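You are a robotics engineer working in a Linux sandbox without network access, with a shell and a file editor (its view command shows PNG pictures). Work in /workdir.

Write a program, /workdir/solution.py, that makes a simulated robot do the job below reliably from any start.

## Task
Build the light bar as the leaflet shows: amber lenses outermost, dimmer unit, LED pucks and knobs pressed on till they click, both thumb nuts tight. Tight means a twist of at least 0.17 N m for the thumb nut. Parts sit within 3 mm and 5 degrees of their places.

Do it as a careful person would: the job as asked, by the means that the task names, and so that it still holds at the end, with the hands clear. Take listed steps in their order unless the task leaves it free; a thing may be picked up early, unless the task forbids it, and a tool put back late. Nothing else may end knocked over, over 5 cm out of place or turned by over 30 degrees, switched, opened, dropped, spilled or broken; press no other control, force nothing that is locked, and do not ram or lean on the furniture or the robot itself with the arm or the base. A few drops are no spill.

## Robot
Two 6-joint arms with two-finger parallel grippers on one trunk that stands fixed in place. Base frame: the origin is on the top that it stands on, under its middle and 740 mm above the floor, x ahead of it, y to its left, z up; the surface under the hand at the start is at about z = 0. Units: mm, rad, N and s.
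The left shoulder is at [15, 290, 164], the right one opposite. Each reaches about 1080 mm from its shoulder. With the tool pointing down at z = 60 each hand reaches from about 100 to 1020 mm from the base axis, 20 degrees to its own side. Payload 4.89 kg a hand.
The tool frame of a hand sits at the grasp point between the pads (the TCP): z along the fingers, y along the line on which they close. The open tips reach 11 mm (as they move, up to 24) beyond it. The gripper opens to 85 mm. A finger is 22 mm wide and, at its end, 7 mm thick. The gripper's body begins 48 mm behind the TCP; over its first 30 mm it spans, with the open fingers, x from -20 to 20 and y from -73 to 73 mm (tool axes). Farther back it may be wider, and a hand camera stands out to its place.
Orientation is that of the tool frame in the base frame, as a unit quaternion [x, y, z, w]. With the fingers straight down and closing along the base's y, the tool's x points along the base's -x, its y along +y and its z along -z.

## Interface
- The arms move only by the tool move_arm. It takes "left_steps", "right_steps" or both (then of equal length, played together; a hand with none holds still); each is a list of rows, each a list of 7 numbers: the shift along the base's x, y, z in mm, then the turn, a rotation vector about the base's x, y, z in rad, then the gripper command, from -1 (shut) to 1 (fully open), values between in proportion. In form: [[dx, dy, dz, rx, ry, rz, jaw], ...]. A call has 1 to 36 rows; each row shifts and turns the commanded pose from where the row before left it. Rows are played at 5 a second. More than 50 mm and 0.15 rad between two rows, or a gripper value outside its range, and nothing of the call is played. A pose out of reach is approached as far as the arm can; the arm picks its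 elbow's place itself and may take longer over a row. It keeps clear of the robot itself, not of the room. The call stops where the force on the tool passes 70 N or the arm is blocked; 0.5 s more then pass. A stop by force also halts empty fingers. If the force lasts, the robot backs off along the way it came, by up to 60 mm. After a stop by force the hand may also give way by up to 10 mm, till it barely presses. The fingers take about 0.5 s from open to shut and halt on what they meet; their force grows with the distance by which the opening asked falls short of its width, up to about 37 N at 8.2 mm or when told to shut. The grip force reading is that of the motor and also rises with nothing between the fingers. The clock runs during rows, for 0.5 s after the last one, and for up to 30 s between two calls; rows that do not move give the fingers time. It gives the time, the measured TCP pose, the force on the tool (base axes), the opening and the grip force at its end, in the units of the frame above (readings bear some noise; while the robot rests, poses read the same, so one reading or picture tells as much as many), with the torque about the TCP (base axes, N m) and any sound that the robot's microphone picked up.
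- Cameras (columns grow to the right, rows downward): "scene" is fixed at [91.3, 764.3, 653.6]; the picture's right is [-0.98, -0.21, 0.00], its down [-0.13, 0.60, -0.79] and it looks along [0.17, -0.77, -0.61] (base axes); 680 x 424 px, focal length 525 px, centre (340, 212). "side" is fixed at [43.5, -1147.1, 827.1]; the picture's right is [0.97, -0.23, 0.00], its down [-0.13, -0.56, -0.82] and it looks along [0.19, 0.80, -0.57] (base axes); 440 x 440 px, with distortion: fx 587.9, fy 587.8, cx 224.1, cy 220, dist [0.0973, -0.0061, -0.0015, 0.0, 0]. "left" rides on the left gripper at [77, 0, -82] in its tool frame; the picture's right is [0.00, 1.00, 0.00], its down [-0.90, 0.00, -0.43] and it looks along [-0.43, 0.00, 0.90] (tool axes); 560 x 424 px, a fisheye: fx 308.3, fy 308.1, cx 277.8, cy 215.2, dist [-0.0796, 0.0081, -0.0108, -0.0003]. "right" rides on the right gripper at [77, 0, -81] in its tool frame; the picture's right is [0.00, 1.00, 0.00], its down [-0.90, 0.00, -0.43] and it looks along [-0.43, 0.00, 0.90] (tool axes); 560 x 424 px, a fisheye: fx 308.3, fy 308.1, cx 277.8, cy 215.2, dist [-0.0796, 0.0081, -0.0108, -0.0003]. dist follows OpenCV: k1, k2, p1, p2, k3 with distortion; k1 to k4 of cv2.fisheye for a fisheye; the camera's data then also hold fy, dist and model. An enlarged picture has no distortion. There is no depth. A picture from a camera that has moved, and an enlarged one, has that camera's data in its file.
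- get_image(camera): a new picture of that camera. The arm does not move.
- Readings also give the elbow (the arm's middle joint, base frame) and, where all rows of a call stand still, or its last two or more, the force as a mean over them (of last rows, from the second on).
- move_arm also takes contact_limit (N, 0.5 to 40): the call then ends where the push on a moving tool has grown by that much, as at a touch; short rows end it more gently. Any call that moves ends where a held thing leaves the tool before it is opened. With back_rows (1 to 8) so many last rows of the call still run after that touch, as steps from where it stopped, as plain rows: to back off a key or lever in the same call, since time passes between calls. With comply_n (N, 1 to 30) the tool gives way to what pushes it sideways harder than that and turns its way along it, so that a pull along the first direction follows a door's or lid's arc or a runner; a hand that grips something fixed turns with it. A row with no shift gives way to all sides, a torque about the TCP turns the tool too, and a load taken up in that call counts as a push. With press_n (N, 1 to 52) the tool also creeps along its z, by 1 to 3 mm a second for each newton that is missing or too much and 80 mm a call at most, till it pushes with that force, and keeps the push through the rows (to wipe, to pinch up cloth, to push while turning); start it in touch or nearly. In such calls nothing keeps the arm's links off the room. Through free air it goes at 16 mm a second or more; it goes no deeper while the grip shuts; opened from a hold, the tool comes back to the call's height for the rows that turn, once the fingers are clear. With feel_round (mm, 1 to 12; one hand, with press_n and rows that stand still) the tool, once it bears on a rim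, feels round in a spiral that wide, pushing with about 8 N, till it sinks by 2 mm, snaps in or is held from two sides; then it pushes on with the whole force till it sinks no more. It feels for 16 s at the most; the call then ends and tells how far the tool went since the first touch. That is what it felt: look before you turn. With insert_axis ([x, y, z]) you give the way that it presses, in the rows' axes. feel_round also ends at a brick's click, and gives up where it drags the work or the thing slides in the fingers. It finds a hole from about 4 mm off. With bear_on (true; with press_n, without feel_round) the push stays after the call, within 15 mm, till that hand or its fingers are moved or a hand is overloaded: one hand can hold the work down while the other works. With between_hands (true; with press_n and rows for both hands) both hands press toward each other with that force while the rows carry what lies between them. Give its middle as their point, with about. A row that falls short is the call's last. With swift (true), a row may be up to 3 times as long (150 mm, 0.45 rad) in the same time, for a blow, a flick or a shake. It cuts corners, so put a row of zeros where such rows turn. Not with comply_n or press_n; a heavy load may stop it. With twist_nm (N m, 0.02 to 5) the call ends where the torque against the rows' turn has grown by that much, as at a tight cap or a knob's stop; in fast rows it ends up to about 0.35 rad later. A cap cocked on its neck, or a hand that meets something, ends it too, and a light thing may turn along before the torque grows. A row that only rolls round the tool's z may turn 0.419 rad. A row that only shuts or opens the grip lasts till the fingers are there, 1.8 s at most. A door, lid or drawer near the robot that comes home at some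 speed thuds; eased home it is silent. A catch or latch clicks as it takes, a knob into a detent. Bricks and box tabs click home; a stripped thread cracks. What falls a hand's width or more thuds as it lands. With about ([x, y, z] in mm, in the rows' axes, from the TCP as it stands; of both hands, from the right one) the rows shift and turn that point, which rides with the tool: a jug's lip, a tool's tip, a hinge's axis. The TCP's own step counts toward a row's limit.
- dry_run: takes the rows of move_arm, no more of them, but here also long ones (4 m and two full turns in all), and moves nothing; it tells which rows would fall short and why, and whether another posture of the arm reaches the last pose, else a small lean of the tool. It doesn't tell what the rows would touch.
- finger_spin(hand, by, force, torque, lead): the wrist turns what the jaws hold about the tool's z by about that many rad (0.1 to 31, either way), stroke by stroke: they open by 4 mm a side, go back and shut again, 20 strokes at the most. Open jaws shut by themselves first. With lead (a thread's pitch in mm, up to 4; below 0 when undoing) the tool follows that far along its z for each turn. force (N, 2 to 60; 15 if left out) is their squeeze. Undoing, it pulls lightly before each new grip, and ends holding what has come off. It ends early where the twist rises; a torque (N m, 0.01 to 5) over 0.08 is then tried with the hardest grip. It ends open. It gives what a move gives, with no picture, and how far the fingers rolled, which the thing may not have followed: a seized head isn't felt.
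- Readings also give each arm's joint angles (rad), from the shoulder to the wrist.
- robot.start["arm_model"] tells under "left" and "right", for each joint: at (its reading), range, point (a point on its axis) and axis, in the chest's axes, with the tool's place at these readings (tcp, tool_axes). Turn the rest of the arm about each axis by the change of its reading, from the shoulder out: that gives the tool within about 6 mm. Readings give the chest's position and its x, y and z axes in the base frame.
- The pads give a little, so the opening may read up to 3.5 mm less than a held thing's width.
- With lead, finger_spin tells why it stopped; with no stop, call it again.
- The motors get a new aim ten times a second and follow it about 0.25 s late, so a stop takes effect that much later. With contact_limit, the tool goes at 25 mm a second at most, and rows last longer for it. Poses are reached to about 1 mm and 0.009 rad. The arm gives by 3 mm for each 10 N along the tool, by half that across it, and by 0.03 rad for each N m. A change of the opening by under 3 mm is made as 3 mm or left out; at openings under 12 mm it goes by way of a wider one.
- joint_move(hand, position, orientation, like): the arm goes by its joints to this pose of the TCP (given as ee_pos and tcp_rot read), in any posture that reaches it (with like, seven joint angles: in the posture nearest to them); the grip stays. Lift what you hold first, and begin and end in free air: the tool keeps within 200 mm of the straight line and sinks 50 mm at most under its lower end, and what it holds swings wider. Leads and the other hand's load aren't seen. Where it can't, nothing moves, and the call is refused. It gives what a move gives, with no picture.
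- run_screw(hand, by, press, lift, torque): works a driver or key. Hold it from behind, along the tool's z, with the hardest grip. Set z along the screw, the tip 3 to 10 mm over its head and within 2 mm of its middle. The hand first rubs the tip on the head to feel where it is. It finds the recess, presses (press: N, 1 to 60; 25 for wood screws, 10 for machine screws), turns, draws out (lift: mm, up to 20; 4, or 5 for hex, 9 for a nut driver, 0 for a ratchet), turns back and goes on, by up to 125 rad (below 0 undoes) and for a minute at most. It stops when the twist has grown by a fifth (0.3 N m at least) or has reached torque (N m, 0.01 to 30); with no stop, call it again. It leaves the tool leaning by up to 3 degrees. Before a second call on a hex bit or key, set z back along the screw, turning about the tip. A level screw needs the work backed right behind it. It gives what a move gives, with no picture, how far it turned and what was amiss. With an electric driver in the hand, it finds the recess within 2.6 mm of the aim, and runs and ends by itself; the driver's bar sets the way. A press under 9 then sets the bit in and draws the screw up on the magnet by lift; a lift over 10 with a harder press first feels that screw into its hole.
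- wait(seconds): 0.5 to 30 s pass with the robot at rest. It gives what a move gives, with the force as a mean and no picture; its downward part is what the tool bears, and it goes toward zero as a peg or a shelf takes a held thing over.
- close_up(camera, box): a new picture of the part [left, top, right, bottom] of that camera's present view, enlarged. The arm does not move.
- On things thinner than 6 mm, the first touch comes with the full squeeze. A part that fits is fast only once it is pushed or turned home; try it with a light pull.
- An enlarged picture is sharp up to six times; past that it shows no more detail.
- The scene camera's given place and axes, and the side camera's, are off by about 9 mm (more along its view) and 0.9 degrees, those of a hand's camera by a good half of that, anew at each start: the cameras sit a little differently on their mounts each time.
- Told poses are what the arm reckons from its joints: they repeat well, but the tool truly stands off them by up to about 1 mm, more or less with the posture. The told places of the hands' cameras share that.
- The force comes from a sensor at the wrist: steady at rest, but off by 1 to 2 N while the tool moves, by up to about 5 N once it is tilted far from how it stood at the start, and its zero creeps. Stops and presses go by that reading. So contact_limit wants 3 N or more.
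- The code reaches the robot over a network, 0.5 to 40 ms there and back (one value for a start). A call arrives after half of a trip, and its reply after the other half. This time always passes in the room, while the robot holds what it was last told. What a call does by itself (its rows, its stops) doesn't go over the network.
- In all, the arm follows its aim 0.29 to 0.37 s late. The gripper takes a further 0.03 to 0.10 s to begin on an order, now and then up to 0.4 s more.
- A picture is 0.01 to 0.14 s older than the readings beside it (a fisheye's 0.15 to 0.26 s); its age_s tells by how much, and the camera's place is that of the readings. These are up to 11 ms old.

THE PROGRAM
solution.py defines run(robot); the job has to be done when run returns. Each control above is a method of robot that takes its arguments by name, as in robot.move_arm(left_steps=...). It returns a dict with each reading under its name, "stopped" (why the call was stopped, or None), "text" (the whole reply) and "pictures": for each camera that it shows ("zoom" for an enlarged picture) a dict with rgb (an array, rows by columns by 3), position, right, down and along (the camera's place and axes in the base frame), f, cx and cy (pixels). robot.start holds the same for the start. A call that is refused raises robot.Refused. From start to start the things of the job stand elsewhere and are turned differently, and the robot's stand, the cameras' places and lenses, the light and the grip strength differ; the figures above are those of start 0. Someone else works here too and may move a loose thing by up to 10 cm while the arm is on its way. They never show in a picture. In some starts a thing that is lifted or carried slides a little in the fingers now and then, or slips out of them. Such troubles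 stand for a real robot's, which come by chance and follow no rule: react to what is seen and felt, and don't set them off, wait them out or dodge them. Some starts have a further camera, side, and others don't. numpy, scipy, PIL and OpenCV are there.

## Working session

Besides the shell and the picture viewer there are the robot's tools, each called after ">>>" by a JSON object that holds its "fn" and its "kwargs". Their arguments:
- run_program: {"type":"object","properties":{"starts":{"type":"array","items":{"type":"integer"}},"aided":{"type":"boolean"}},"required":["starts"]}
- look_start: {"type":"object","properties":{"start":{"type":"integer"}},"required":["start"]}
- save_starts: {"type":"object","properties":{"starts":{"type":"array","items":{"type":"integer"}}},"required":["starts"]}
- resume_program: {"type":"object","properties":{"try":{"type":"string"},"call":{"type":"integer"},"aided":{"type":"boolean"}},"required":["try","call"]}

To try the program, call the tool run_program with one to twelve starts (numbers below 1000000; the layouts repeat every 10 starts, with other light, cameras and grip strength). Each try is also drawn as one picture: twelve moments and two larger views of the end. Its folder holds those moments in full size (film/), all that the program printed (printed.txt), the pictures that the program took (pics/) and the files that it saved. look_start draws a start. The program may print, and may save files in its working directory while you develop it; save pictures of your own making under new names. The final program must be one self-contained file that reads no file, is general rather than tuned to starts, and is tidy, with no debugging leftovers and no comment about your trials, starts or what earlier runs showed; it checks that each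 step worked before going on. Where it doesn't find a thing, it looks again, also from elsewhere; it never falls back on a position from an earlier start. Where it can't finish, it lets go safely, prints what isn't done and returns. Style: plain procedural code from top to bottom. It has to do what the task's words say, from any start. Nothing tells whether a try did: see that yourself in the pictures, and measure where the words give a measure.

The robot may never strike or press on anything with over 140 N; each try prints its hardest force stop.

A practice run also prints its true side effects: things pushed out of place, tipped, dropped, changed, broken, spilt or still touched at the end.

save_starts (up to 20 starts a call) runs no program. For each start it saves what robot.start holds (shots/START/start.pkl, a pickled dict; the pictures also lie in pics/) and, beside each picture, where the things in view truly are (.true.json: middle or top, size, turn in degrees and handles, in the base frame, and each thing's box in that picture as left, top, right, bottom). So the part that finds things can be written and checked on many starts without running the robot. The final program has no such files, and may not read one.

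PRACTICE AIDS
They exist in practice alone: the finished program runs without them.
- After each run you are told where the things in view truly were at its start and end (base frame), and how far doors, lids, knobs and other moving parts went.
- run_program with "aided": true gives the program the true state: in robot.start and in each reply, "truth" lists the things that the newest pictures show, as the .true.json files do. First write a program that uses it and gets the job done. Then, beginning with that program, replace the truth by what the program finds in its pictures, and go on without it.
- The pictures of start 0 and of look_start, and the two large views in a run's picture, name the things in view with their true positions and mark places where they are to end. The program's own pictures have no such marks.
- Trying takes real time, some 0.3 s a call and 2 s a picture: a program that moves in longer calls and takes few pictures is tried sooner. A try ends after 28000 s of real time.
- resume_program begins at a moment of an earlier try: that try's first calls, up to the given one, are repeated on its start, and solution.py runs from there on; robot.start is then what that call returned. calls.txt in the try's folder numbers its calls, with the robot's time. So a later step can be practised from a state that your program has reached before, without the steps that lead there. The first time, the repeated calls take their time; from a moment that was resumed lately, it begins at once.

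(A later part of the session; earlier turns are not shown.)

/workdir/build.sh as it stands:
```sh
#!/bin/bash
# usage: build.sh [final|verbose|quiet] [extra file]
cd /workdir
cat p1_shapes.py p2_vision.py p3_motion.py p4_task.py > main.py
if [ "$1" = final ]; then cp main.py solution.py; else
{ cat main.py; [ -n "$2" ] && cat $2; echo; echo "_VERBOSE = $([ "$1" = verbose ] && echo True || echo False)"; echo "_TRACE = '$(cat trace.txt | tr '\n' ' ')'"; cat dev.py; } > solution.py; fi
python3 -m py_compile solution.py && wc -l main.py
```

```bash
cd /workdir && cat p4_task.py
```

```text
# ---------------------------------------------------------------- planning

def bearer_of(job, step):
    """The thing on the bar that takes a step's part."""
    place = apply(job.bar[0].pose, (step.x, 0, step.z))
    return min((one for one in job.bar if one.kind == step.on), key=lambda one: norm(one.pose[:3, 3] - place))


def seat_of(job, step):
    seat = job.bar[0].pose @ frame((step.x, 0, step.z))
    if step.on != "heat sink":
        seat[:2, 3] = bearer_of(job, step).pose[:2, 3]
    return seat


def placing_pose(seat, spin, grip):
    return seat @ upright((0, 0, 0), spin) @ inv(grip)


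def grip_width(kind, grip):
    return width_of(thing(kind, grip), np.array([0, 1, 0]))


def plan_placing(job, hand, kind, grip, seat):
    """The turn of a gripped part on a seat that leaves the gripper most room, or None."""
    options = [Record(tool=placing_pose(seat, spin, grip), width=grip_width(kind, grip) + 12, cost=0, spin=spin)
               for spin in (YAWS if SHAPES[kind].is_round else (0, np.pi))]
    best = roomiest(job, hand, options, seat[:3, 3])
    return best and best.spin


def upright_lean(grip):
    """The lean of the tool at which a gripped part is upright; held by its ends, it never is."""
    return np.arctan2(grip[0, 2], -grip[2, 2]) if abs(grip[1, 2]) < 0.7 else np.pi / 2


def resting_lean(grip):
    """The lean at which to set a gripped part down: upright if the tool can, else lying, else head down."""
    leans = wrapped(upright_lean(grip) + np.array([0, 90, -90, 180]) * DEGREE)
    return next(lean for lean in leans if -42 * DEGREE < lean < 66 * DEGREE)


def resting_tilt(grip):
    return tilt_of(pointing_down((0, 0, 0), 0, resting_lean(grip)) @ grip)


def suits(kind, grip):
    """Whether a part can be fitted as it is held. A nut has to sit on the axis about which the wrist turns."""
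    if fingertip_height(inv(grip), grip_width(kind, grip)) < SHAPES[kind].tips - 2.5:
        return False
    if kind == "thumb nut":
        return abs(upright_lean(grip)) < 3 * DEGREE and norm(grip[:2, 3]) < 1.8
    return -26 * DEGREE < upright_lean(grip) < 50 * DEGREE


def squared(kind, grip):
    """How a part sits once the pads have turned it square to them."""
    across = grip[1, :3]
    square = across * (1, 1, 0) if SHAPES[kind].is_round and abs(across[2]) < 0.7 else np.round(across)
    return grip @ nudge(SHAPES[kind].solids[0][0], np.r_[0, 0, 0, np.cross(square, across)])


def grasp_yaws(part):
    """The yaws at which the pads meet a part about squarely."""
    model = SHAPES[part.kind]
    x, y, z = part.pose[:3, :3].T
    if model.is_round and norm(z[:2]) < 0.35:
        return YAWS
    lines = (np.cross(UP, z), z) if model.is_round else (y,) if model.radius > OPEN else (x, y)
    return [np.arctan2(-line[0], line[1]) + turn for line in lines if abs(line[2]) < 0.35 for turn in (0, np.pi)]


def grasp_pose(part, yaw, lean, lift, aside):
    """The tool pose that sets the lowest corner of the fingertips at the part's gripping height.

    On a fallen part they also stay short of the side on which it is to be set down.
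    """
    middle, across = middle_of(part), heading(yaw + np.pi / 2)
    place = middle + aside * heading(yaw)
    place += across * (extent(part, across) - width_of(part, across) / 2 - across @ middle)
    place[2] = part.pose[2, 3] + SHAPES[part.kind].tips
    if not stands(part):
        place[2] = max(middle[2] - max(9, 22 * abs(np.sin(lean))), base_of(part)[2] + 2)
    tips = pointing_down(place + (14 + lift) * UP, yaw, lean) @ frame((14 - 11 * abs(np.sin(lean))) / np.cos(lean) * UP)
    if not stands(part):
        rest = resting_lean(inv(tips) @ part.pose)
        down = tips[:3, :3] @ (-np.sin(rest), 0, np.cos(rest))
        excess = down @ tips[:3, 3] + 11 * abs(np.sin(rest)) + 1.5 - extent(part, down)
        tips[:3, 3] -= max(excess, 0) * down
    return tips @ frame(-tip_reach(width_of(part, across)) * UP)


def grasp_options(job, hand, part, lean):
    """Grasps at a lean.

    One costs more if it leaves the part unrighted, twists it, holds little of it, meets what it
    lies on, was blocked before, or puts something between the part and the camera.
    """
    pose, size = solids_of([part])[0]
    axis = apply(pose, np.linspace(-1, 1, 41)[:, None] * size[2] * UP)
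    others = solids_of(without(job.bar, part) + job.loose)
    beneath = [solid for solid in others if gap(base_of(part)[None], [solid])[0] < 1.5]
    options = []
    for yaw in grasp_yaws(part):
        width = width_of(part, heading(yaw + np.pi / 2))
        camera = raised(grasp_pose(part, yaw, lean, 0, 0), 2 * size[2] + 10) @ job.camera_in_tool[hand]
        is_hidden = not unhidden(camera, axis[20:21], others)[0]
        for lift, aside in ((0, 0), (3, 0), (6, 0), (0, 6), (0, -6), (3, 6), (3, -6)):
            tool = grasp_pose(part, yaw, lean, lift, aside)
            grip = inv(tool) @ part.pose
            twist = norm(turn_of(squared(part.kind, grip) @ inv(grip)))
            x, _, z = apply(inv(tool), axis).T
            bite = 2 * size[2] * np.mean((np.abs(x) < 11) & (z < tip_reach(width)))
            clash = -gap(points_on(gripper_solids(tool, width)[-6::3]), beneath).min(initial=0)
            misses = sum(norm(apply(tool, (0, 20, 0)) - spot) < 12 for spot in job.misses)
            cost = (4 * resting_tilt(grip) + 10 * twist + 0.5 * max(0, 8 - bite) + 3 * (clash + misses + is_hidden)
                    + abs(lean) + 0.6 * (lift + abs(aside)))
            if bite > 2.5:
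                options.append(Record(tool=tool, width=width + 12, cost=cost, yaw=yaw, style=(lean, lift, aside)))
    return options


def plan_grasp(job, part, step):
    """The most upright grasp from which a part can be fitted, else the best one for setting it down, or None."""
    hands, others = nearest_first(middle_of(part)), []
    for hand in hands:
        make_room(job, hand)
        for lean in np.r_[0:61:7.5, -30, -37.5] * DEGREE:
            grasp = roomiest(job, hand, grasp_options(job, hand, part, lean), base_of(part))
            if grasp:
                grip = squared(part.kind, inv(grasp.tool) @ part.pose)
                if suits(part.kind, grip) and plan_placing(job, hand, part.kind, grip, seat_of(job, step)) is not None:
                    return grasp
                others.append(grasp)
    return min(others, key=lambda grasp: grasp.rank + 2 * hands.index(grasp.hand), default=None)


# ---------------------------------------------------------------- handling a part

def close_on(job, hand, part, goal):
    """Lowers the open fingers round a part and shuts them; True if they hold something of its width."""
    above = raised(goal, tool_pose(job, hand)[2, 3] - goal[2, 3] - 4)
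    if not move(job, hand, [above, goal], 2.5, contact_limit=4):
        if not is_at(job, hand, goal, 4):
            job.misses += list(apply(goal, [(0, 20, 0), (0, -20, 0)]))
            return False
        move(job, hand, [raised(tool_pose(job, hand), 2)])
    width = width_of(part, goal[:3, 1])
    if 0.85 * width - 4 < open_to(job, hand, 0) < width + 2:
        return True
    open_to(job, hand, width + 12)
    return False


def pick(job, part, step):
    """Grips a loose part, or brings the list up to date if it lies otherwise."""
    job.loose = without(job.loose, part)
    grasp = plan_grasp(job, part, step)
    if not grasp:
        return
    hand = grasp.hand
    make_room(job, hand)
    set_jaw(job, hand, grasp.width)
    clear = extent(part, UP) + 10 - fingertip_height(grasp.tool, grasp.width - 12)
    if not travel(job, hand, raised(grasp.tool, max(CARRY_HEIGHT - base_of(part)[2], clear))):
        return
    move(job, hand, [raised(grasp.tool, clear)], 5, contact_limit=6)
    seen = look_at_part(job, hand, part) or part.is_sure and thing(part.kind, part.pose)
    yaws = [yaw for yaw in grasp_yaws(seen or part) if abs(wrapped(yaw - grasp.yaw)) < 0.2]
    if not seen:
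        job.not_there.append(part)
    elif not yaws or seen.pose[:3, 2] @ part.pose[:3, 2] < 0.97:
        job.loose.insert(0, seen)
    elif close_on(job, hand, seen, grasp_pose(seen, yaws[0], *grasp.style)):
        grip = squared(part.kind, inv(tool_pose(job, hand)) @ seen.pose)
        job.held = Record(kind=part.kind, hand=hand, grip=grip, width=opening(job, hand))
        job.is_home = False
        return
    else:
        job.loose.append(seen)
    rise(job, hand)


def let_go(job):
    hand = job.held.hand
    open_to(job, hand, opening(job, hand) + 12)
    job.held = None
    rise(job, hand)


def free_spots(job, room):
    """Places on the bench with about so much room round them, those that both hands reach first."""
    places = np.stack(np.meshgrid(np.arange(230, 440, 15), np.arange(-600, 601, 15), [8]), -1).reshape(-1, 3)
    places = places[gap(places, obstacles(job)) > 35]
    tall = POST + job.backdrop + solids_of(job.bar + job.loose)
    costs = norm(places[:, :2] - (380, 0), axis=1) + 10 * np.maximum(room - gap(places, tall), 0)
    return [np.array([x, y, floor_at(job, (x, y))]) for x, y, _ in places[np.argsort(costs)]]


def can_be_righted(job, hand, part):
    """Whether a hand can take a lying part so that it may set it down upright."""
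    options = [option for lean in (-30, 60) for option in grasp_options(job, hand, part, lean * DEGREE)
               if not any(option.style[1:]) and resting_tilt(inv(option.tool) @ part.pose) < 0.1]
    return roomiest(job, hand, options, base_of(part)) is not None


def plan_set_down(job):
    """A tool pose that rests the held part on a free spot, as nearly upright as the grip allows, or None."""
    held = job.held
    lying = abs(np.cos(resting_tilt(held.grip))) < 0.7
    for choosy in (lying, False):
        for spot in free_spots(job, 120 if lying else 50)[:240:6]:
            options = []
            for yaw in YAWS:
                tool = pointing_down(spot, yaw, resting_lean(held.grip))
                tool = frame(spot - base_of(thing(held.kind, tool @ held.grip))) @ tool
                part = thing(held.kind, tool @ held.grip)
                is_free = gap(footprint(part), obstacles(job)).min() > 10
                if is_free and (not choosy or can_be_righted(job, held.hand, part)):
                    options.append(Record(tool=tool, width=held.width + 12, cost=0))
            best = roomiest(job, held.hand, options, spot)
            if best:
                return best.tool
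    return None


def set_down(job):
    """Puts the held part down, to be taken anew."""
    held = job.held
    hand = held.hand
    rise(job, hand)
    if not still_holds(job):
        return
    look_at_held(job)
    goal = plan_set_down(job)
    if goal is not None and travel(job, hand, raised(goal, CARRY_HEIGHT)):
        if move(job, hand, [raised(goal, 14)], 5, contact_limit=6):
            move(job, hand, [raised(goal, -6)], 1.0, contact_limit=4)
        if still_holds(job):
            job.loose.insert(0, loose_part(job, held.kind, goal @ held.grip, 0))
            let_go(job)


def hover_by_seat(job, step):
    """Brings the held part next to its seat and measures the seat; gives the part's turn on it."""
    held = job.held
    for _ in range(3):
        seat = seat_of(job, step)
        spin = plan_placing(job, held.hand, step.kind, held.grip, seat)
        if spin is None:
            return None
        above = raised(placing_pose(seat, spin, held.grip), CARRY_HEIGHT - seat[2, 3])
        aside = seat[:3, 1] * np.sign(seat[0, 1]) * 100 if step.kind == "cover" else above[:3, 0] * (-25, -25, 0)
        travel(job, held.hand, frame(aside) @ above)
        if not still_holds(job):
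            return None
        view = look_at_bar(job, held.hand, seat[:3, 3])
        if view:
            bearer = bearer_of(job, step)
            if step.on != "heat sink":
                others = without(job.bar, bearer) + held_things(job)
                result = fit(view, [bearer], others, bearer.pose, LOOSE_FIT, 1.2)
                if result.support > 0.6:
                    bearer.pose[:2, 3] = result.pose[:2, 3]
            return spin
        find_bar(job, [held.hand])
    return None


def lower_onto_seat(job, step):
    """Sets the held part into its seat; True if it went in as deep as it should."""
    held = job.held
    hand = held.hand
    for offset in ((0, 0), (0, 0), (0.9, 0), (-0.9, 0), (0, 0.9), (0, -0.9)):
        rise(job, hand)
        spin = hover_by_seat(job, step) if still_holds(job) and suits(step.kind, held.grip) else None
        if spin is None:
            return False
        seat = seat_of(job, step) @ frame((*offset, 0))
        move(job, hand, [raised(placing_pose(seat, spin, held.grip), CARRY_HEIGHT - seat[2, 3])])
        move(job, hand, [raised(placing_pose(seat, spin, held.grip), step.entry + 8)], 5, contact_limit=6)
        if not (still_holds(job) and look_at_held(job) and suits(step.kind, held.grip)):
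            return False
        goal = placing_pose(seat, spin, held.grip)
        move(job, hand, [raised(goal, step.entry + 3)], 3, contact_limit=6)
        touched = not move(job, hand, [raised(goal, -6)], 1.0, contact_limit=10)
        if touched and step.on == "peg" and tool_pose(job, hand)[2, 3] - goal[2, 3] > step.rest:
            stand_still(job, hand, 3, press_n=10, feel_round=2, insert_axis=[0, 0, -1])
        if not still_holds(job):
            return False
        if touched and tool_pose(job, hand)[2, 3] - goal[2, 3] < step.rest or is_fast(job):
            return True
    return False


def tighten(job):
    """Screws the held nut down till it takes the torque without turning on. The bar may slide along with the hand."""
    hand = job.held.hand
    start = tool_pose(job, hand)
    for _ in range(8):
        note(job, job.robot.finger_spin(hand=hand, by=31, force=20, torque=NUT_TORQUE, lead=1.0))
        job.is_home = "rose to the torque asked" in job.reply["text"] and job.reply["fingers rolled"] < 0.5
        if job.is_home:
            job.bar = shifted(job.bar, frame(change_between(start, tool_pose(job, hand))[:3] * (1, 1, 0)))
            return


def press_home(job, hand, step):
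    """Pushes a part straight down with the fingertips till it clicks."""
    seat = seat_of(job, step)
    width = 14 if step.kind == "dimmer unit" else 0
    top = apply(seat, (0, 0, SHAPES[step.kind].face + 2 + tip_reach(width)))
    options = [Record(tool=pointing_down(top, yaw_of(seat) + turn), width=width, cost=abs(np.sin(turn)))
               for turn in (YAWS if SHAPES[step.kind].is_round else (0, np.pi))]
    for hand in (hand, HANDS[hand == "left"]):
        make_room(job, hand)
        best = roomiest(job, hand, options, seat[:3, 3])
        if best:
            break
    else:
        return
    goal = best.tool
    set_jaw(job, hand, width)
    if not travel(job, hand, raised(goal, max(CARRY_HEIGHT + 28 - goal[2, 3], 15))):
        return
    for force in (34, 48):
        if not job.is_home:
            move(job, hand, [raised(goal, 6)], 5, contact_limit=6)
            move(job, hand, [raised(goal, -5)], 1.0, contact_limit=4)
            stand_still(job, hand, 12, press_n=force)
            move(job, hand, [raised(tool_pose(job, hand), 0.35 * force + 6)], 5)
    rise(job, hand)


def inspect(job, hand, step, least_support):
    """Looks at a step's seat from the side; gives the part that is seen there, or None, and whether it sits well."""
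    tool = tool_pose(job, hand)
    if np.pi - tilt_of(tool) > 10 * DEGREE:
        outward = np.sign(tool[:2, 1] @ (tool[:2, 3] - job.foot[hand]))
        move(job, hand, [tool @ frame((0, 70 * outward, 0))])
    height = step.rest / 2 if step.fixing and not job.is_home else 0
    job.bar.append(thing(step.kind, raised(seat_of(job, step), height)))
    view = look_at_bar(job, hand, apply(job.bar[-1].pose, (0, 0, SHAPES[step.kind].face / 2)))
    part = job.bar.pop()
    if not view:
        find_bar(job, [hand])
        return None, False
    others = job.bar if step.kind != "cover" else []
    result = fit(view, [part], others, part.pose, ASKEW, 2.0)
    if result.support < least_support or not has_tint(view, thing(step.kind, result.pose)):
        return None, False
    points = visible_edges(view, [part], others)[:, :3]
    strays = norm(project(view, apply(result.shift, points)) - project(view, points), axis=1)
    return thing(step.kind, result.pose), strays.max() < 2.0 * pixels_per_mm(view, part.pose[:3, 3])


# ---------------------------------------------------------------- the job

def stud_room(job, pose):
    """How far the studs of the heat sink at a pose stay from the post and from the arms' feet."""
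    studs = [apply(pose, (x, 0, 0))[:2] for x in STUDS]
    return min(min(norm(stud), norm(stud - foot) - 25) for stud in studs for foot in job.foot.values())


def plan_sliding(job):
    """A pose for the heat sink, close to where it stands, that leaves the hands room at its studs."""
    start = job.bar[0].pose
    others = walls_of(job.trays) + solids_of(job.loose)
    best = Record(pose=start, worth=stud_room(job, start) + 20)
    for x, y, turn in product(range(0, 36, 7), (-14, 0, 14), range(-21, 22, 3)):
        pose = frame((x, y, 0)) @ start @ upright((0, 0, 0), turn * DEGREE)
        worth = min(stud_room(job, pose), 205) - 0.1 * np.hypot(x, y) - 0.2 * abs(turn)
        if worth > best.worth and gap(footprint(thing("heat sink", pose)), others).min() > 12:
            best = Record(pose=pose, worth=worth)
    return best.pose


def slide_sink(job, goal):
    """Slides the bare heat sink to a pose, unless it is there."""
    for hand in 2 * nearest_first(goal[:3, 3]):
        sink = job.bar[0]
        if norm(change_between(sink.pose, goal) * (1, 1, 1, 140, 140, 140)) < 8:
            return
        make_room(job, hand)
        grasp = roomiest(job, hand, grasp_options(job, hand, sink, 0), base_of(sink))
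        if not grasp:
            continue
        set_jaw(job, hand, grasp.width)
        if travel(job, hand, raised(grasp.tool, CARRY_HEIGHT)) and close_on(job, hand, sink, grasp.tool):
            start = tool_pose(job, hand)
            move(job, hand, [raised(goal @ inv(sink.pose) @ start, 1)], 2, contact_limit=20)
            shift = tool_pose(job, hand) @ inv(start)
            job.bar = shifted(job.bar, upright((*shift[:2, 3], 0), yaw_of(shift)))
            open_to(job, hand, grasp.width)
        rise(job, hand)
        if not look_at_bar(job, hand, apply(job.bar[0].pose, (0, 0, PLATE))):
            find_bar(job, HANDS)


def add_to_bar(job, step):
    job.bar.append(thing(step.kind, seat_of(job, step)))
    if step.kind == "dimmer unit":
        job.bar += [thing("peg", job.bar[0].pose @ frame((x, 0, SHAFT_TOP))) for x in SHAFTS]


def claim_seat(job, step, place):
    """Makes the free seat of its kind at a place the step's own; False if there is none."""
    for other in job.steps:
        if other.kind == step.kind and norm(seat_of(job, other)[:2, 3] - place[:2]) < 12:
            step.x, other.x = other.x, step.x
            return True
    return False


def fell_into_seat(job, step):
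    """Looks whether a lost part stands in a free seat of its kind, and claims that; gives the hand that saw it."""
    for other in [other for other in job.steps if other.kind == step.kind]:
        view = look_down_on(job, seat_of(job, other)[:3, 3], 70)
        part, sits_well = inspect(job, view.hand, other, 0.78) if view else (None, False)
        part = sits_well and look_at_part(job, view.hand, part)
        if part and stands(part) and claim_seat(job, step, middle_of(part)):
            return view.hand
    return None


def bring_to_seat(job, step):
    """One attempt to get a part into a step's seat; gives the hand that is there then, or None."""
    if not still_holds(job) and is_missing(job, step.kind):
        hand = job.lost_at and fell_into_seat(job, step)
        if hand:
            return hand
        survey(job)
    for part in [part for part in job.loose if part.kind == step.kind and not job.held][:1]:
        pick(job, part, step)
        if job.held and part.pose[2, 3] > PLATE / 2 and is_fast(job):
            if suits(step.kind, job.held.grip) and claim_seat(job, step, middle_of(part)):
                job.is_home = step.fixing == "click"
                return job.held.hand
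            job.not_there.append(part)
            let_go(job)
    if still_holds(job) and lower_onto_seat(job, step):
        return job.held.hand
    if still_holds(job):
        set_down(job)
    return None


def install(job, step):
    """Fits one part; True once it is seen in its seat, and has clicked or is tight where it must."""
    job.is_home, job.lost_at = False, []
    for _ in range(16):
        hand = bring_to_seat(job, step)
        if not hand:
            continue
        if job.held:
            if step.fixing == "screw":
                tighten(job)
            let_go(job)
        part, sits_well = inspect(job, hand, step, 0.6)
        if sits_well and step.fixing == "click" and not job.is_home:
            press_home(job, hand, step)
        if sits_well and (job.is_home or not step.fixing):
            add_to_bar(job, step)
            return True
        if part:
            job.loose.insert(0, part)
        else:
            job.lost_at.insert(0, seat_of(job, step)[:2, 3])
    return False


def leaflet_steps():
    """Each part in the leaflet's order: what takes it, its places along the bar, its height,
    how far above that it begins to go in and may come to rest, and how it is fixed."""
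    table = [("dimmer unit", "heat sink", (0.0,), PLATE, 5, 4.5, "click"),
             ("LED puck", "heat sink", RINGS, PLATE, 4, 3.5, "click"),
             ("reflector cup", "heat sink", RINGS, PLATE, 5, 1.8, None),
             ("amber lens", "reflector cup", RINGS[::3], PLATE + 28.5, 6, 2.5, None),
             ("opal lens", "reflector cup", RINGS[1:3], PLATE + 28.5, 6, 2.5, None),
             ("spacer sleeve", "peg", STUDS, PLATE, 55, 4, None),
             ("cover", "heat sink", (0.0,), PLATE, 12, 4, None),
             ("thumb nut", "peg", STUDS, PLATE + 46, 9, 8, "screw"),
             ("knob", "peg", SHAFTS, PLATE + 47, 9, 5, "click")]
    return [Record(kind=kind, on=on, x=x, z=z, entry=entry, rest=rest, fixing=fixing)
            for kind, on, places, z, entry, rest, fixing in table for x in places]


def new_job(robot):
    start = robot.start
    job = Record(robot=robot, reply=start, steps=leaflet_steps(), loose=[], trays=[], backdrop=[], surveys=0,
                 not_there=[], misses=[], lost_at=[], held=None, is_home=False, tare=0.0,
                 jaw={}, aim={}, foot={}, mount={}, camera_in_tool={})
    bare_sink = [thing("heat sink", np.eye(4))] + [thing("peg", frame((x, 0, STUD_TOP))) for x in STUDS]
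    job.bar = shifted(bare_sink, upright((0, 0, 0), np.pi / 2))
    for hand in HANDS:
        job.jaw[hand] = 1.0
        job.aim[hand] = tool_pose(job, hand)
        job.foot[hand] = np.array(start["arm_model"][hand]["point"][0][:2]) + start["chest position"][:2]
        job.mount[hand] = np.eye(4)
        job.camera_in_tool[hand] = inv(tool_pose(job, hand)) @ camera_pose(start["pictures"][hand])
    return job


def build(job):
    """Works through the leaflet, taking each step off the list when it is done."""
    for hand in HANDS:
        park(job, hand)
    if not find_bar(job, HANDS):
        print("The heat sink was not found.")
        return
    for hand in HANDS:
        if not (calibrate(job, hand) or find_bar(job, HANDS) and calibrate(job, hand)):
            print(f"The {hand} camera could not be calibrated.")
            return
    survey(job)
    slide_sink(job, plan_sliding(job))
    while job.steps and install(job, job.steps[0]):
        job.steps.pop(0)


def run(robot):
    job = new_job(robot)
    try:
        build(job)
    except robot.Refused as refusal:
        print("A call was refused:", refusal)
    if still_holds(job):
        set_down(job)
    for hand in HANDS:
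        park(job, hand)
    if job.steps:
        print("Not done:", ", ".join(step.kind for step in job.steps))
    else:
        print("The light bar is built.")
```

```bash
cd /workdir && cat x3.py && cat dev.py && cat trace.txt && cat summ.py
```

```text
# forced slips for practice: the fingers open for a moment somewhere on a carry
import random as _random
_X = Record(rng=None, todo=None, rows=None, held=None)
_play3 = play
def play(job, hand, rows, **o):
    if _X.rng is None:
        _X.rng = _random.Random(int(abs(job.robot.start["left_ee_pos"][0] * 10)) + int(job.robot.start["pictures"]["left"]["rgb"].sum()))
        _X.todo = {"LED puck", "reflector cup", "amber lens", "opal lens", "spacer sleeve", "thumb nut", "knob"}
        _X.todo |= {k for k in ("dimmer unit", "cover") if _X.rng.random() < 0.4}
        _X.skip = {"LED puck": _X.rng.randrange(4), "reflector cup": _X.rng.randrange(4)}
    h = job.held
    if h and h is not _X.held:
        _X.held = h; _X.rows = None
        if h.kind in _X.todo:
            _X.skip[h.kind] = _X.skip.get(h.kind, _X.rng.randrange(2) if h.kind not in ("dimmer unit", "cover") else 0) - 1
            if _X.skip[h.kind] < 0: _X.todo.discard(h.kind); _X.rows = _X.rng.randrange(4, 42)
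    if h and _X.rows is not None and hand == h.hand:
        if _X.rows < len(rows):
            k = _X.rows; _X.rows = None
            wide = 2 * (h.width + 7) / OPEN - 1
            rows = rows[:k] + [r[:6] + [wide] for r in rows[k:k + 2]] + [[0.0] * 6 + [wide]] * 3 + [[0.0] * 6 + [-1.0]] * 3
            _play3(job, hand, rows, **o)
            _log("DROP" + str(tool_pose(job, hand)[:3, 3].round().astype(int).tolist()).replace(" ", ""))
            return False
        _X.rows -= len(rows)
    return _play3(job, hand, rows, **o)


# ======== development harness ========
import pickle as _pk, time as _t, traceback as _tb, re as _re
np.set_printoptions(precision=2, suppress=True, linewidth=220)
_D = Record(views=[], n=0, depth=0, job=None, fits=[], dry=0, quiet=False)
def _p6(T): return np.r_[T[:3, 3], yaw_of(T) / DEGREE, tilt_of(T) / DEGREE].round(2).tolist()
def _fmt(a):
    if isinstance(a, np.ndarray) and a.shape == (4, 4): return str(_p6(a))
    if isinstance(a, np.ndarray): return str(a.round(2).tolist()) if a.size < 8 else '..'
    if isinstance(a, Record):
        if hasattr(a, 'image'): return 'v%d' % a.id
        if hasattr(a, 'robot'): return ''
        if hasattr(a, 'entry'): return f'{a.kind}@{a.x}'
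        if hasattr(a, 'style'): return f'({a.hand},{a.yaw:.2f},{a.style[0]:.2f},{a.style[1]},{a.style[2]},rank{a.rank:.1f})'
        if hasattr(a, 'pose') and hasattr(a, 'kind'): return f'{a.kind}{_p6(a.pose)}'
        return 'R'
    if isinstance(a, (list, tuple)): return '(' + ','.join(_fmt(x) for x in a[:4]) + ')'
    if isinstance(a, (float, np.floating)): return '%.2f' % a
    return str(a)
_LOG = open('log.txt', 'w')
def _log(*a): print('  ' * _D.depth + ' '.join(str(x) for x in a), flush=True, file=_LOG)
class _Proxy:
    def __init__(s, r): s.r = r; s.start = r.start; s.Refused = r.Refused
    def __getattr__(s, name):
        f = getattr(s.r, name)
        def g(**kw):
            r = f(**kw); _D.n += 1
            if name == 'close_up': _D.pic = r['pictures']['zoom']; return r
            if name == 'dry_run': _D.dry += 1; _D.lastdry = r['text']; return r
            if name == 'finger_spin' and not hasattr(_D, 'keys'): _D.keys = 1; _log([k for k in r if not _re.match('left|right', k)])
            extra = [l.replace('the force on the tool changed by as much as was asked', 'contact').split('; the commanded pose now')[0] for l in r['text'].split('\n') if not _re.match(r'(time|left_|right_|chest|head pan|left joints|right joints|head)', l)]
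            h = kw.get('hand') or ('left' if 'left_steps' in kw else 'right' if 'right_steps' in kw else None)
            if h and (_VERBOSE or extra or name != 'move_arm'):
                o = {k: v for k, v in kw.items() if not k.endswith('_steps') and k != 'hand'}
                _log(f'#{_D.n} t{r["time"]}', name[:4], h[0], len(kw.get(h + '_steps', [])), o or '', r[h + '_ee_pos'], 'F', r[h + '_contact_force'], 'T', r[h + '_ft_torque'], 'w', r[h + '_gripper_width'], '|'.join(extra)[:330])
            elif extra: _log(f'#{_D.n}', name, '|'.join(extra))
            return r
        return g
def _wrap(name):
    f = globals().get(name)
    if f is None: return
    def g(*a, **k):
        _log('>', name, *[_fmt(x) for x in a], f'#{_D.n}', 'real%d' % (_t.time() - _D.t0)); _D.depth += 1
        try: r = f(*a, **k)
        finally: _D.depth -= 1
        j = _D.job
        more = ''
        if name == 'calibrate': more = (j.mount[a[1]][:3, 3], turn_of(j.mount[a[1]]) * 1000, _p6(j.bar[0].pose))
        if name == 'survey': more = [(t.kind[:5], t.pose[:3, 3].round(1).tolist()) for t in j.loose]
        if name == 'look_at_held' and j.held: more = (j.held.grip[:3, 3], np.degrees(np.arcsin(j.held.grip[:2, 2])))
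        if name == 'seek' and r: more = _fmt(j.loose[0])
        if name == 'set_down' and j.loose: more = _fmt(j.loose[0])
        if name == 'sightings': r_ = r; more = ' '.join(f'[{x.score:.0f} {x.support:.2f} {_p6(x.pose)}]' for x in r[:1] + [y for y in r if norm(y.pose[:3, 2:] - r[0].pose[:3, 2:]) > 4 or y.pose[:3, 2] @ r[0].pose[:3, 2] < .9][:1])
        if name == 'is_fast': more = 'pull %.1f' % (j.tare - _D.force)
        if name == 'pick': more = 'HELD' if j.held else 'NOTHELD'
        if name == 'look_at_bar': more = _p6(j.bar[0].pose)
        if name == 'survey': more = (more, [(_p6(p), np.round(s_).tolist()) for p, s_ in j.trays + j.backdrop])
        _log('<', name, _fmt(r), more)
        return r
    globals()[name] = g
_take_view, _fit, _new_job, _run = take_view, fit, new_job, run
def take_view(job, hand, *a):
    v = _take_view(job, hand, *a); v.id = len(_D.views)
    d = dict(vars(v)); del d['image']; d['png'] = cv2.imencode('.jpg', _D.pic['rgb'][..., ::-1], [cv2.IMWRITE_JPEG_QUALITY, 97])[1]; d['hand'] = hand; d['call'] = _D.n; d['tool'] = tool_pose(job, hand)
    d['bar'] = [(t.kind, t.pose.copy()) for t in job.bar]; d['loose'] = [(t.kind, t.pose.copy()) for t in job.loose]; d['held'] = job.held and (job.held.kind, job.held.grip.copy())
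    import sys; d['by'] = sys._getframe(1).f_code.co_name
    _D.views.append(d); return v
_match_edges = match_edges
def match_edges(*a):
    _D.match = _match_edges(*a); return _D.match
def fit(view, group, others, axes, spread, slack):
    r = _fit(view, group, others, axes, spread, slack); m = getattr(_D, 'match', None)
    r.n = round(r.score / (2 * r.support - 1)) if abs(r.support - .5) > 1e-6 else 1
    if r.n and m is not None: r.marks = (view.id, [(t.kind, r.shift @ t.pose) for t in group], r.support, r.n, project(view, apply(r.shift, m.points)), m.pixels)
    if _D.quiet: return r
    if r.n:
        d = inv(axes) @ r.shift @ axes
        _D.fits.append(r.marks)
        if _D.views[view.id]['by'] != 'overview': _log('fit v%d' % view.id, group[0].kind, len(group), 'sup %.2f/%d' % (r.support, r.n), d[:3, 3], turn_of(d) / DEGREE, 'res %.2f' % np.median(abs(misfit(view, m, r.shift))) if len(m.points) else '')
    elif _D.views[view.id]['by'] != 'overview': _log('fit v%d' % view.id, group[0].kind, 'None')
    return r
_identify = identify
def identify(view, kind, *a):
    q = _D.quiet; _D.quiet = True; r = _identify(view, kind, *a); _D.quiet = q
    top = r[:1] + [y for y in r if y.pose[:3, 2] @ r[0].pose[:3, 2] < 0.95][:1]
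    _log('ident v%d' % view.id, kind, ' '.join(f'[{x.support:.2f}/{x.score} t{tilt_of(x.pose) / DEGREE:.0f} {base_of(thing(kind, x.pose)).round(1)}]' for x in top))
    if r and _D.views[view.id]['by'] != 'look_at_part' or r and tilt_of(r[0].pose) > 0.2: _D.fits.append(r[0].marks)
    return r
_sightings = sightings
def sightings(*a):
    _D.quiet = True; r = _sightings(*a); _D.quiet = False; return r
_force_at_rest = force_at_rest
def force_at_rest(*a):
    _D.force = _force_at_rest(*a); return _D.force
_move = move
def move(job, hand, poses, step=30.0, **o):
    r = _move(job, hand, poses, step, **o)
    if step <= 3 and o:
        c = change_between(poses[-1], tool_pose(job, hand))
        _log('err', 'done' if r else 'STOP', c[:3], c[3:] * 1000, 'F', job.reply[hand + '_contact_force'])
    return r
def new_job(robot):
    _D.job = _new_job(robot); return _D.job
for _n in _TRACE.split(): _wrap(_n)
def run(robot):
    t = _D.t0 = _t.time()
    try: _run(_Proxy(robot))
    except Exception: _tb.print_exc(file=__import__('sys').stdout)
    _pk.dump((_D.views, _D.fits), open('views.pkl', 'wb'))
    print('END calls', _D.n, 'dry', _D.dry, 'views', len(_D.views), 'real', round(_t.time() - t), 'bar', len(_D.job.bar))
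install pick plan_grasp hover_by_seat lower_onto_seat look_at_held look_at_bar look_at_part press_home tighten inspect calibrate survey seek find_bar set_down
 sightings fell_into_seat
 is_fast
 slide_sink
import sys,re,glob
# one line per install; anomalies listed
for d in sorted(glob.glob(f'runs/{int(sys.argv[1]):03d}_*')):
    if len(sys.argv)>3 and not d.endswith('start'+sys.argv[3]): continue
    full=len(sys.argv)>2 and sys.argv[2]=='f'
    L=(open(d+'/log.txt').read()+open(d+'/printed.txt').read()).split('\n'); print('==',d,[l for l in L if l.startswith(('END','Not done','The ','A call','Trace'))])
    cur=None;out=[];inheld=False
    def flush():
        if cur and (full or cur['odd']): print(' ',cur['name'][:22].ljust(22),' '.join(cur['s']))
    for l in L:
        t=l.strip()
        if t.startswith('< calibrate') and full: print(' ',t[:150])
        if t.startswith('> install'): flush(); cur=dict(name=t[11:].split(' #')[0],s=['#'+t.split('#')[1].split()[0]],odd=False); last=None
        if not cur: continue
        s=cur['s']
        if t.startswith('< plan_grasp'):
            m=re.search(r'\((\w+),(-?[\d.]+),(-?[\d.]+),(\d+),(-?\d+)',t)
            s.append(f'{m[1][0].upper()}{round(float(m[3])*57.3)}'+(f'/{m[4]},{m[5]}' if m[4]+m[5]!='00' else '') if m else 'NOPLAN'); cur['odd']|=not m
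        m=re.match(r'fit v(\d+) (.*?) (\d+) sup ([\d.]+)/(\d+) \[(.*?)\] \[(.*?)\]',t)
        if m and not (inheld and last and last[1]==m[1] and float(m[4])*int(m[5])<=1.1*float(last[4])*int(last[5])): last=m
        if t.startswith('> look_at_held'): inheld=True
        if t.startswith('< look_at_held'): inheld=False
        if t.startswith('< look_at_held'):
            x=[float(a) for a in last[6].split()]; r=[float(a) for a in last[7].split()]
            big=abs(x[0])>1.5 or abs(x[2])>1.5 or abs(r[1])>2 or float(last[4])<.75 or 'False' in t
            s.append(f'held[v{last[1]} {last[4]} x{x[0]:.1f} z{x[2]:.1f} r{r[1]:.1f}]'+('!' if big else '')); cur['odd']|=big
        if t.startswith('< look_at_bar'):
            s.append(f'bar{last[4]}' + ('NONE' if 'None' in t else '')); cur['odd']|='None' in t or float(last[4])<.68
        if t.startswith('< hover_by_seat') and last[3]=='1' and last[2]!='heat sink':
            s.append(f'{last[2][:3]}[{last[4]} {" ".join("%.1f"%float(a) for a in last[6].split()[:2])}]')
        if t.startswith('err'): err=t
        if t.startswith('< lower_onto_seat'):
            try:
                z=float(re.search(r'\[(.*?)\]',err)[1].split()[2])-6; s.append(f'h={z:.1f}')
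            except Exception: pass
            if 'False' in t: s.append('LOWERFAIL'); cur['odd']=True
        if t.startswith('> hover_by_seat'):
            cur['n']=cur.get('n',0)+1
            if cur['n']>1:
                cur['odd']=True
                try: s.append('RETRY(h=%.1f)'%(float(re.search(r'\[(.*?)\]',err)[1].split()[2])-6))
                except Exception: s.append('RETRY')
        if t.startswith('< inspect'):
            s.append(f'insp[v{last[1]} {last[4]} {" ".join("%.1f"%float(a) for a in last[6].split())}]'+('' if 'True' in t else 'BAD')); cur['odd']|='True' not in t
        if t.startswith('< look_at_part') and 'None' not in t:
            tl=float(re.search(r'([-\d.]+)\]',t)[1])
            if tl>3: s.append(f'seen(t{tl:.0f})'); cur['odd']=True
        if t.startswith('< is_fast'):
            p=float(t.split()[-1]); s.append(f'p{p:.1f}'+('FAST' if 'True' in t else '')); cur['odd']|=abs(p)>2.5
        if t.startswith('DROP'): s.append(t); cur['odd']=True
        if t.startswith('< seek'): s.append('SEEK'+re.sub(r'\.\d+','',t[6:])); cur['odd']=True
        if t.startswith('< look_at_part None'): s.append('GONE'); cur['odd']=True
        if t.startswith('< pick') and 'NOTHELD' in t: s.append('PICKFAIL'); cur['odd']=True
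        if t.startswith('< fell_into_seat') and 'None' not in t: s.append('INSEAT')
        if t.startswith('> survey'): s.append('SURVEY'); cur['odd']=True
        if t.startswith('< set_down'): s.append('SETDOWN'+re.sub(r'\.\d+','',t[t.find('['):] if '[' in t else '')); cur['odd']=True
        if t.startswith('> find_bar'): s.append('FINDBAR'); cur['odd']=True
        if t.startswith('< install False') or t.startswith('< press_home False') or t.startswith('< tighten False'): s.append(t[2:].upper()); cur['odd']=True
        m=re.search(r'fingers rolled: ([-\d.]+)',t)
        if m: s.append('r%.1f'%float(m[1]))
        m=re.search(r'heard: ([^|]*)',t)
        if m: s.append('~'+m[1].strip()); cur['odd']|=m[1].strip()!='snap'
        m=re.search(r'stopped[^|]*',t)
        if m and t.startswith('#') and 'contact' not in m[0] and 'torque asked' not in m[0]: s.append('{'+t.split()[0]+' '+m[0][:90]+'}'); cur['odd']=True
    flush()
```

```bash
cd /workdir && ./build.sh quiet x3.py
```

```text
1563 main.py
```

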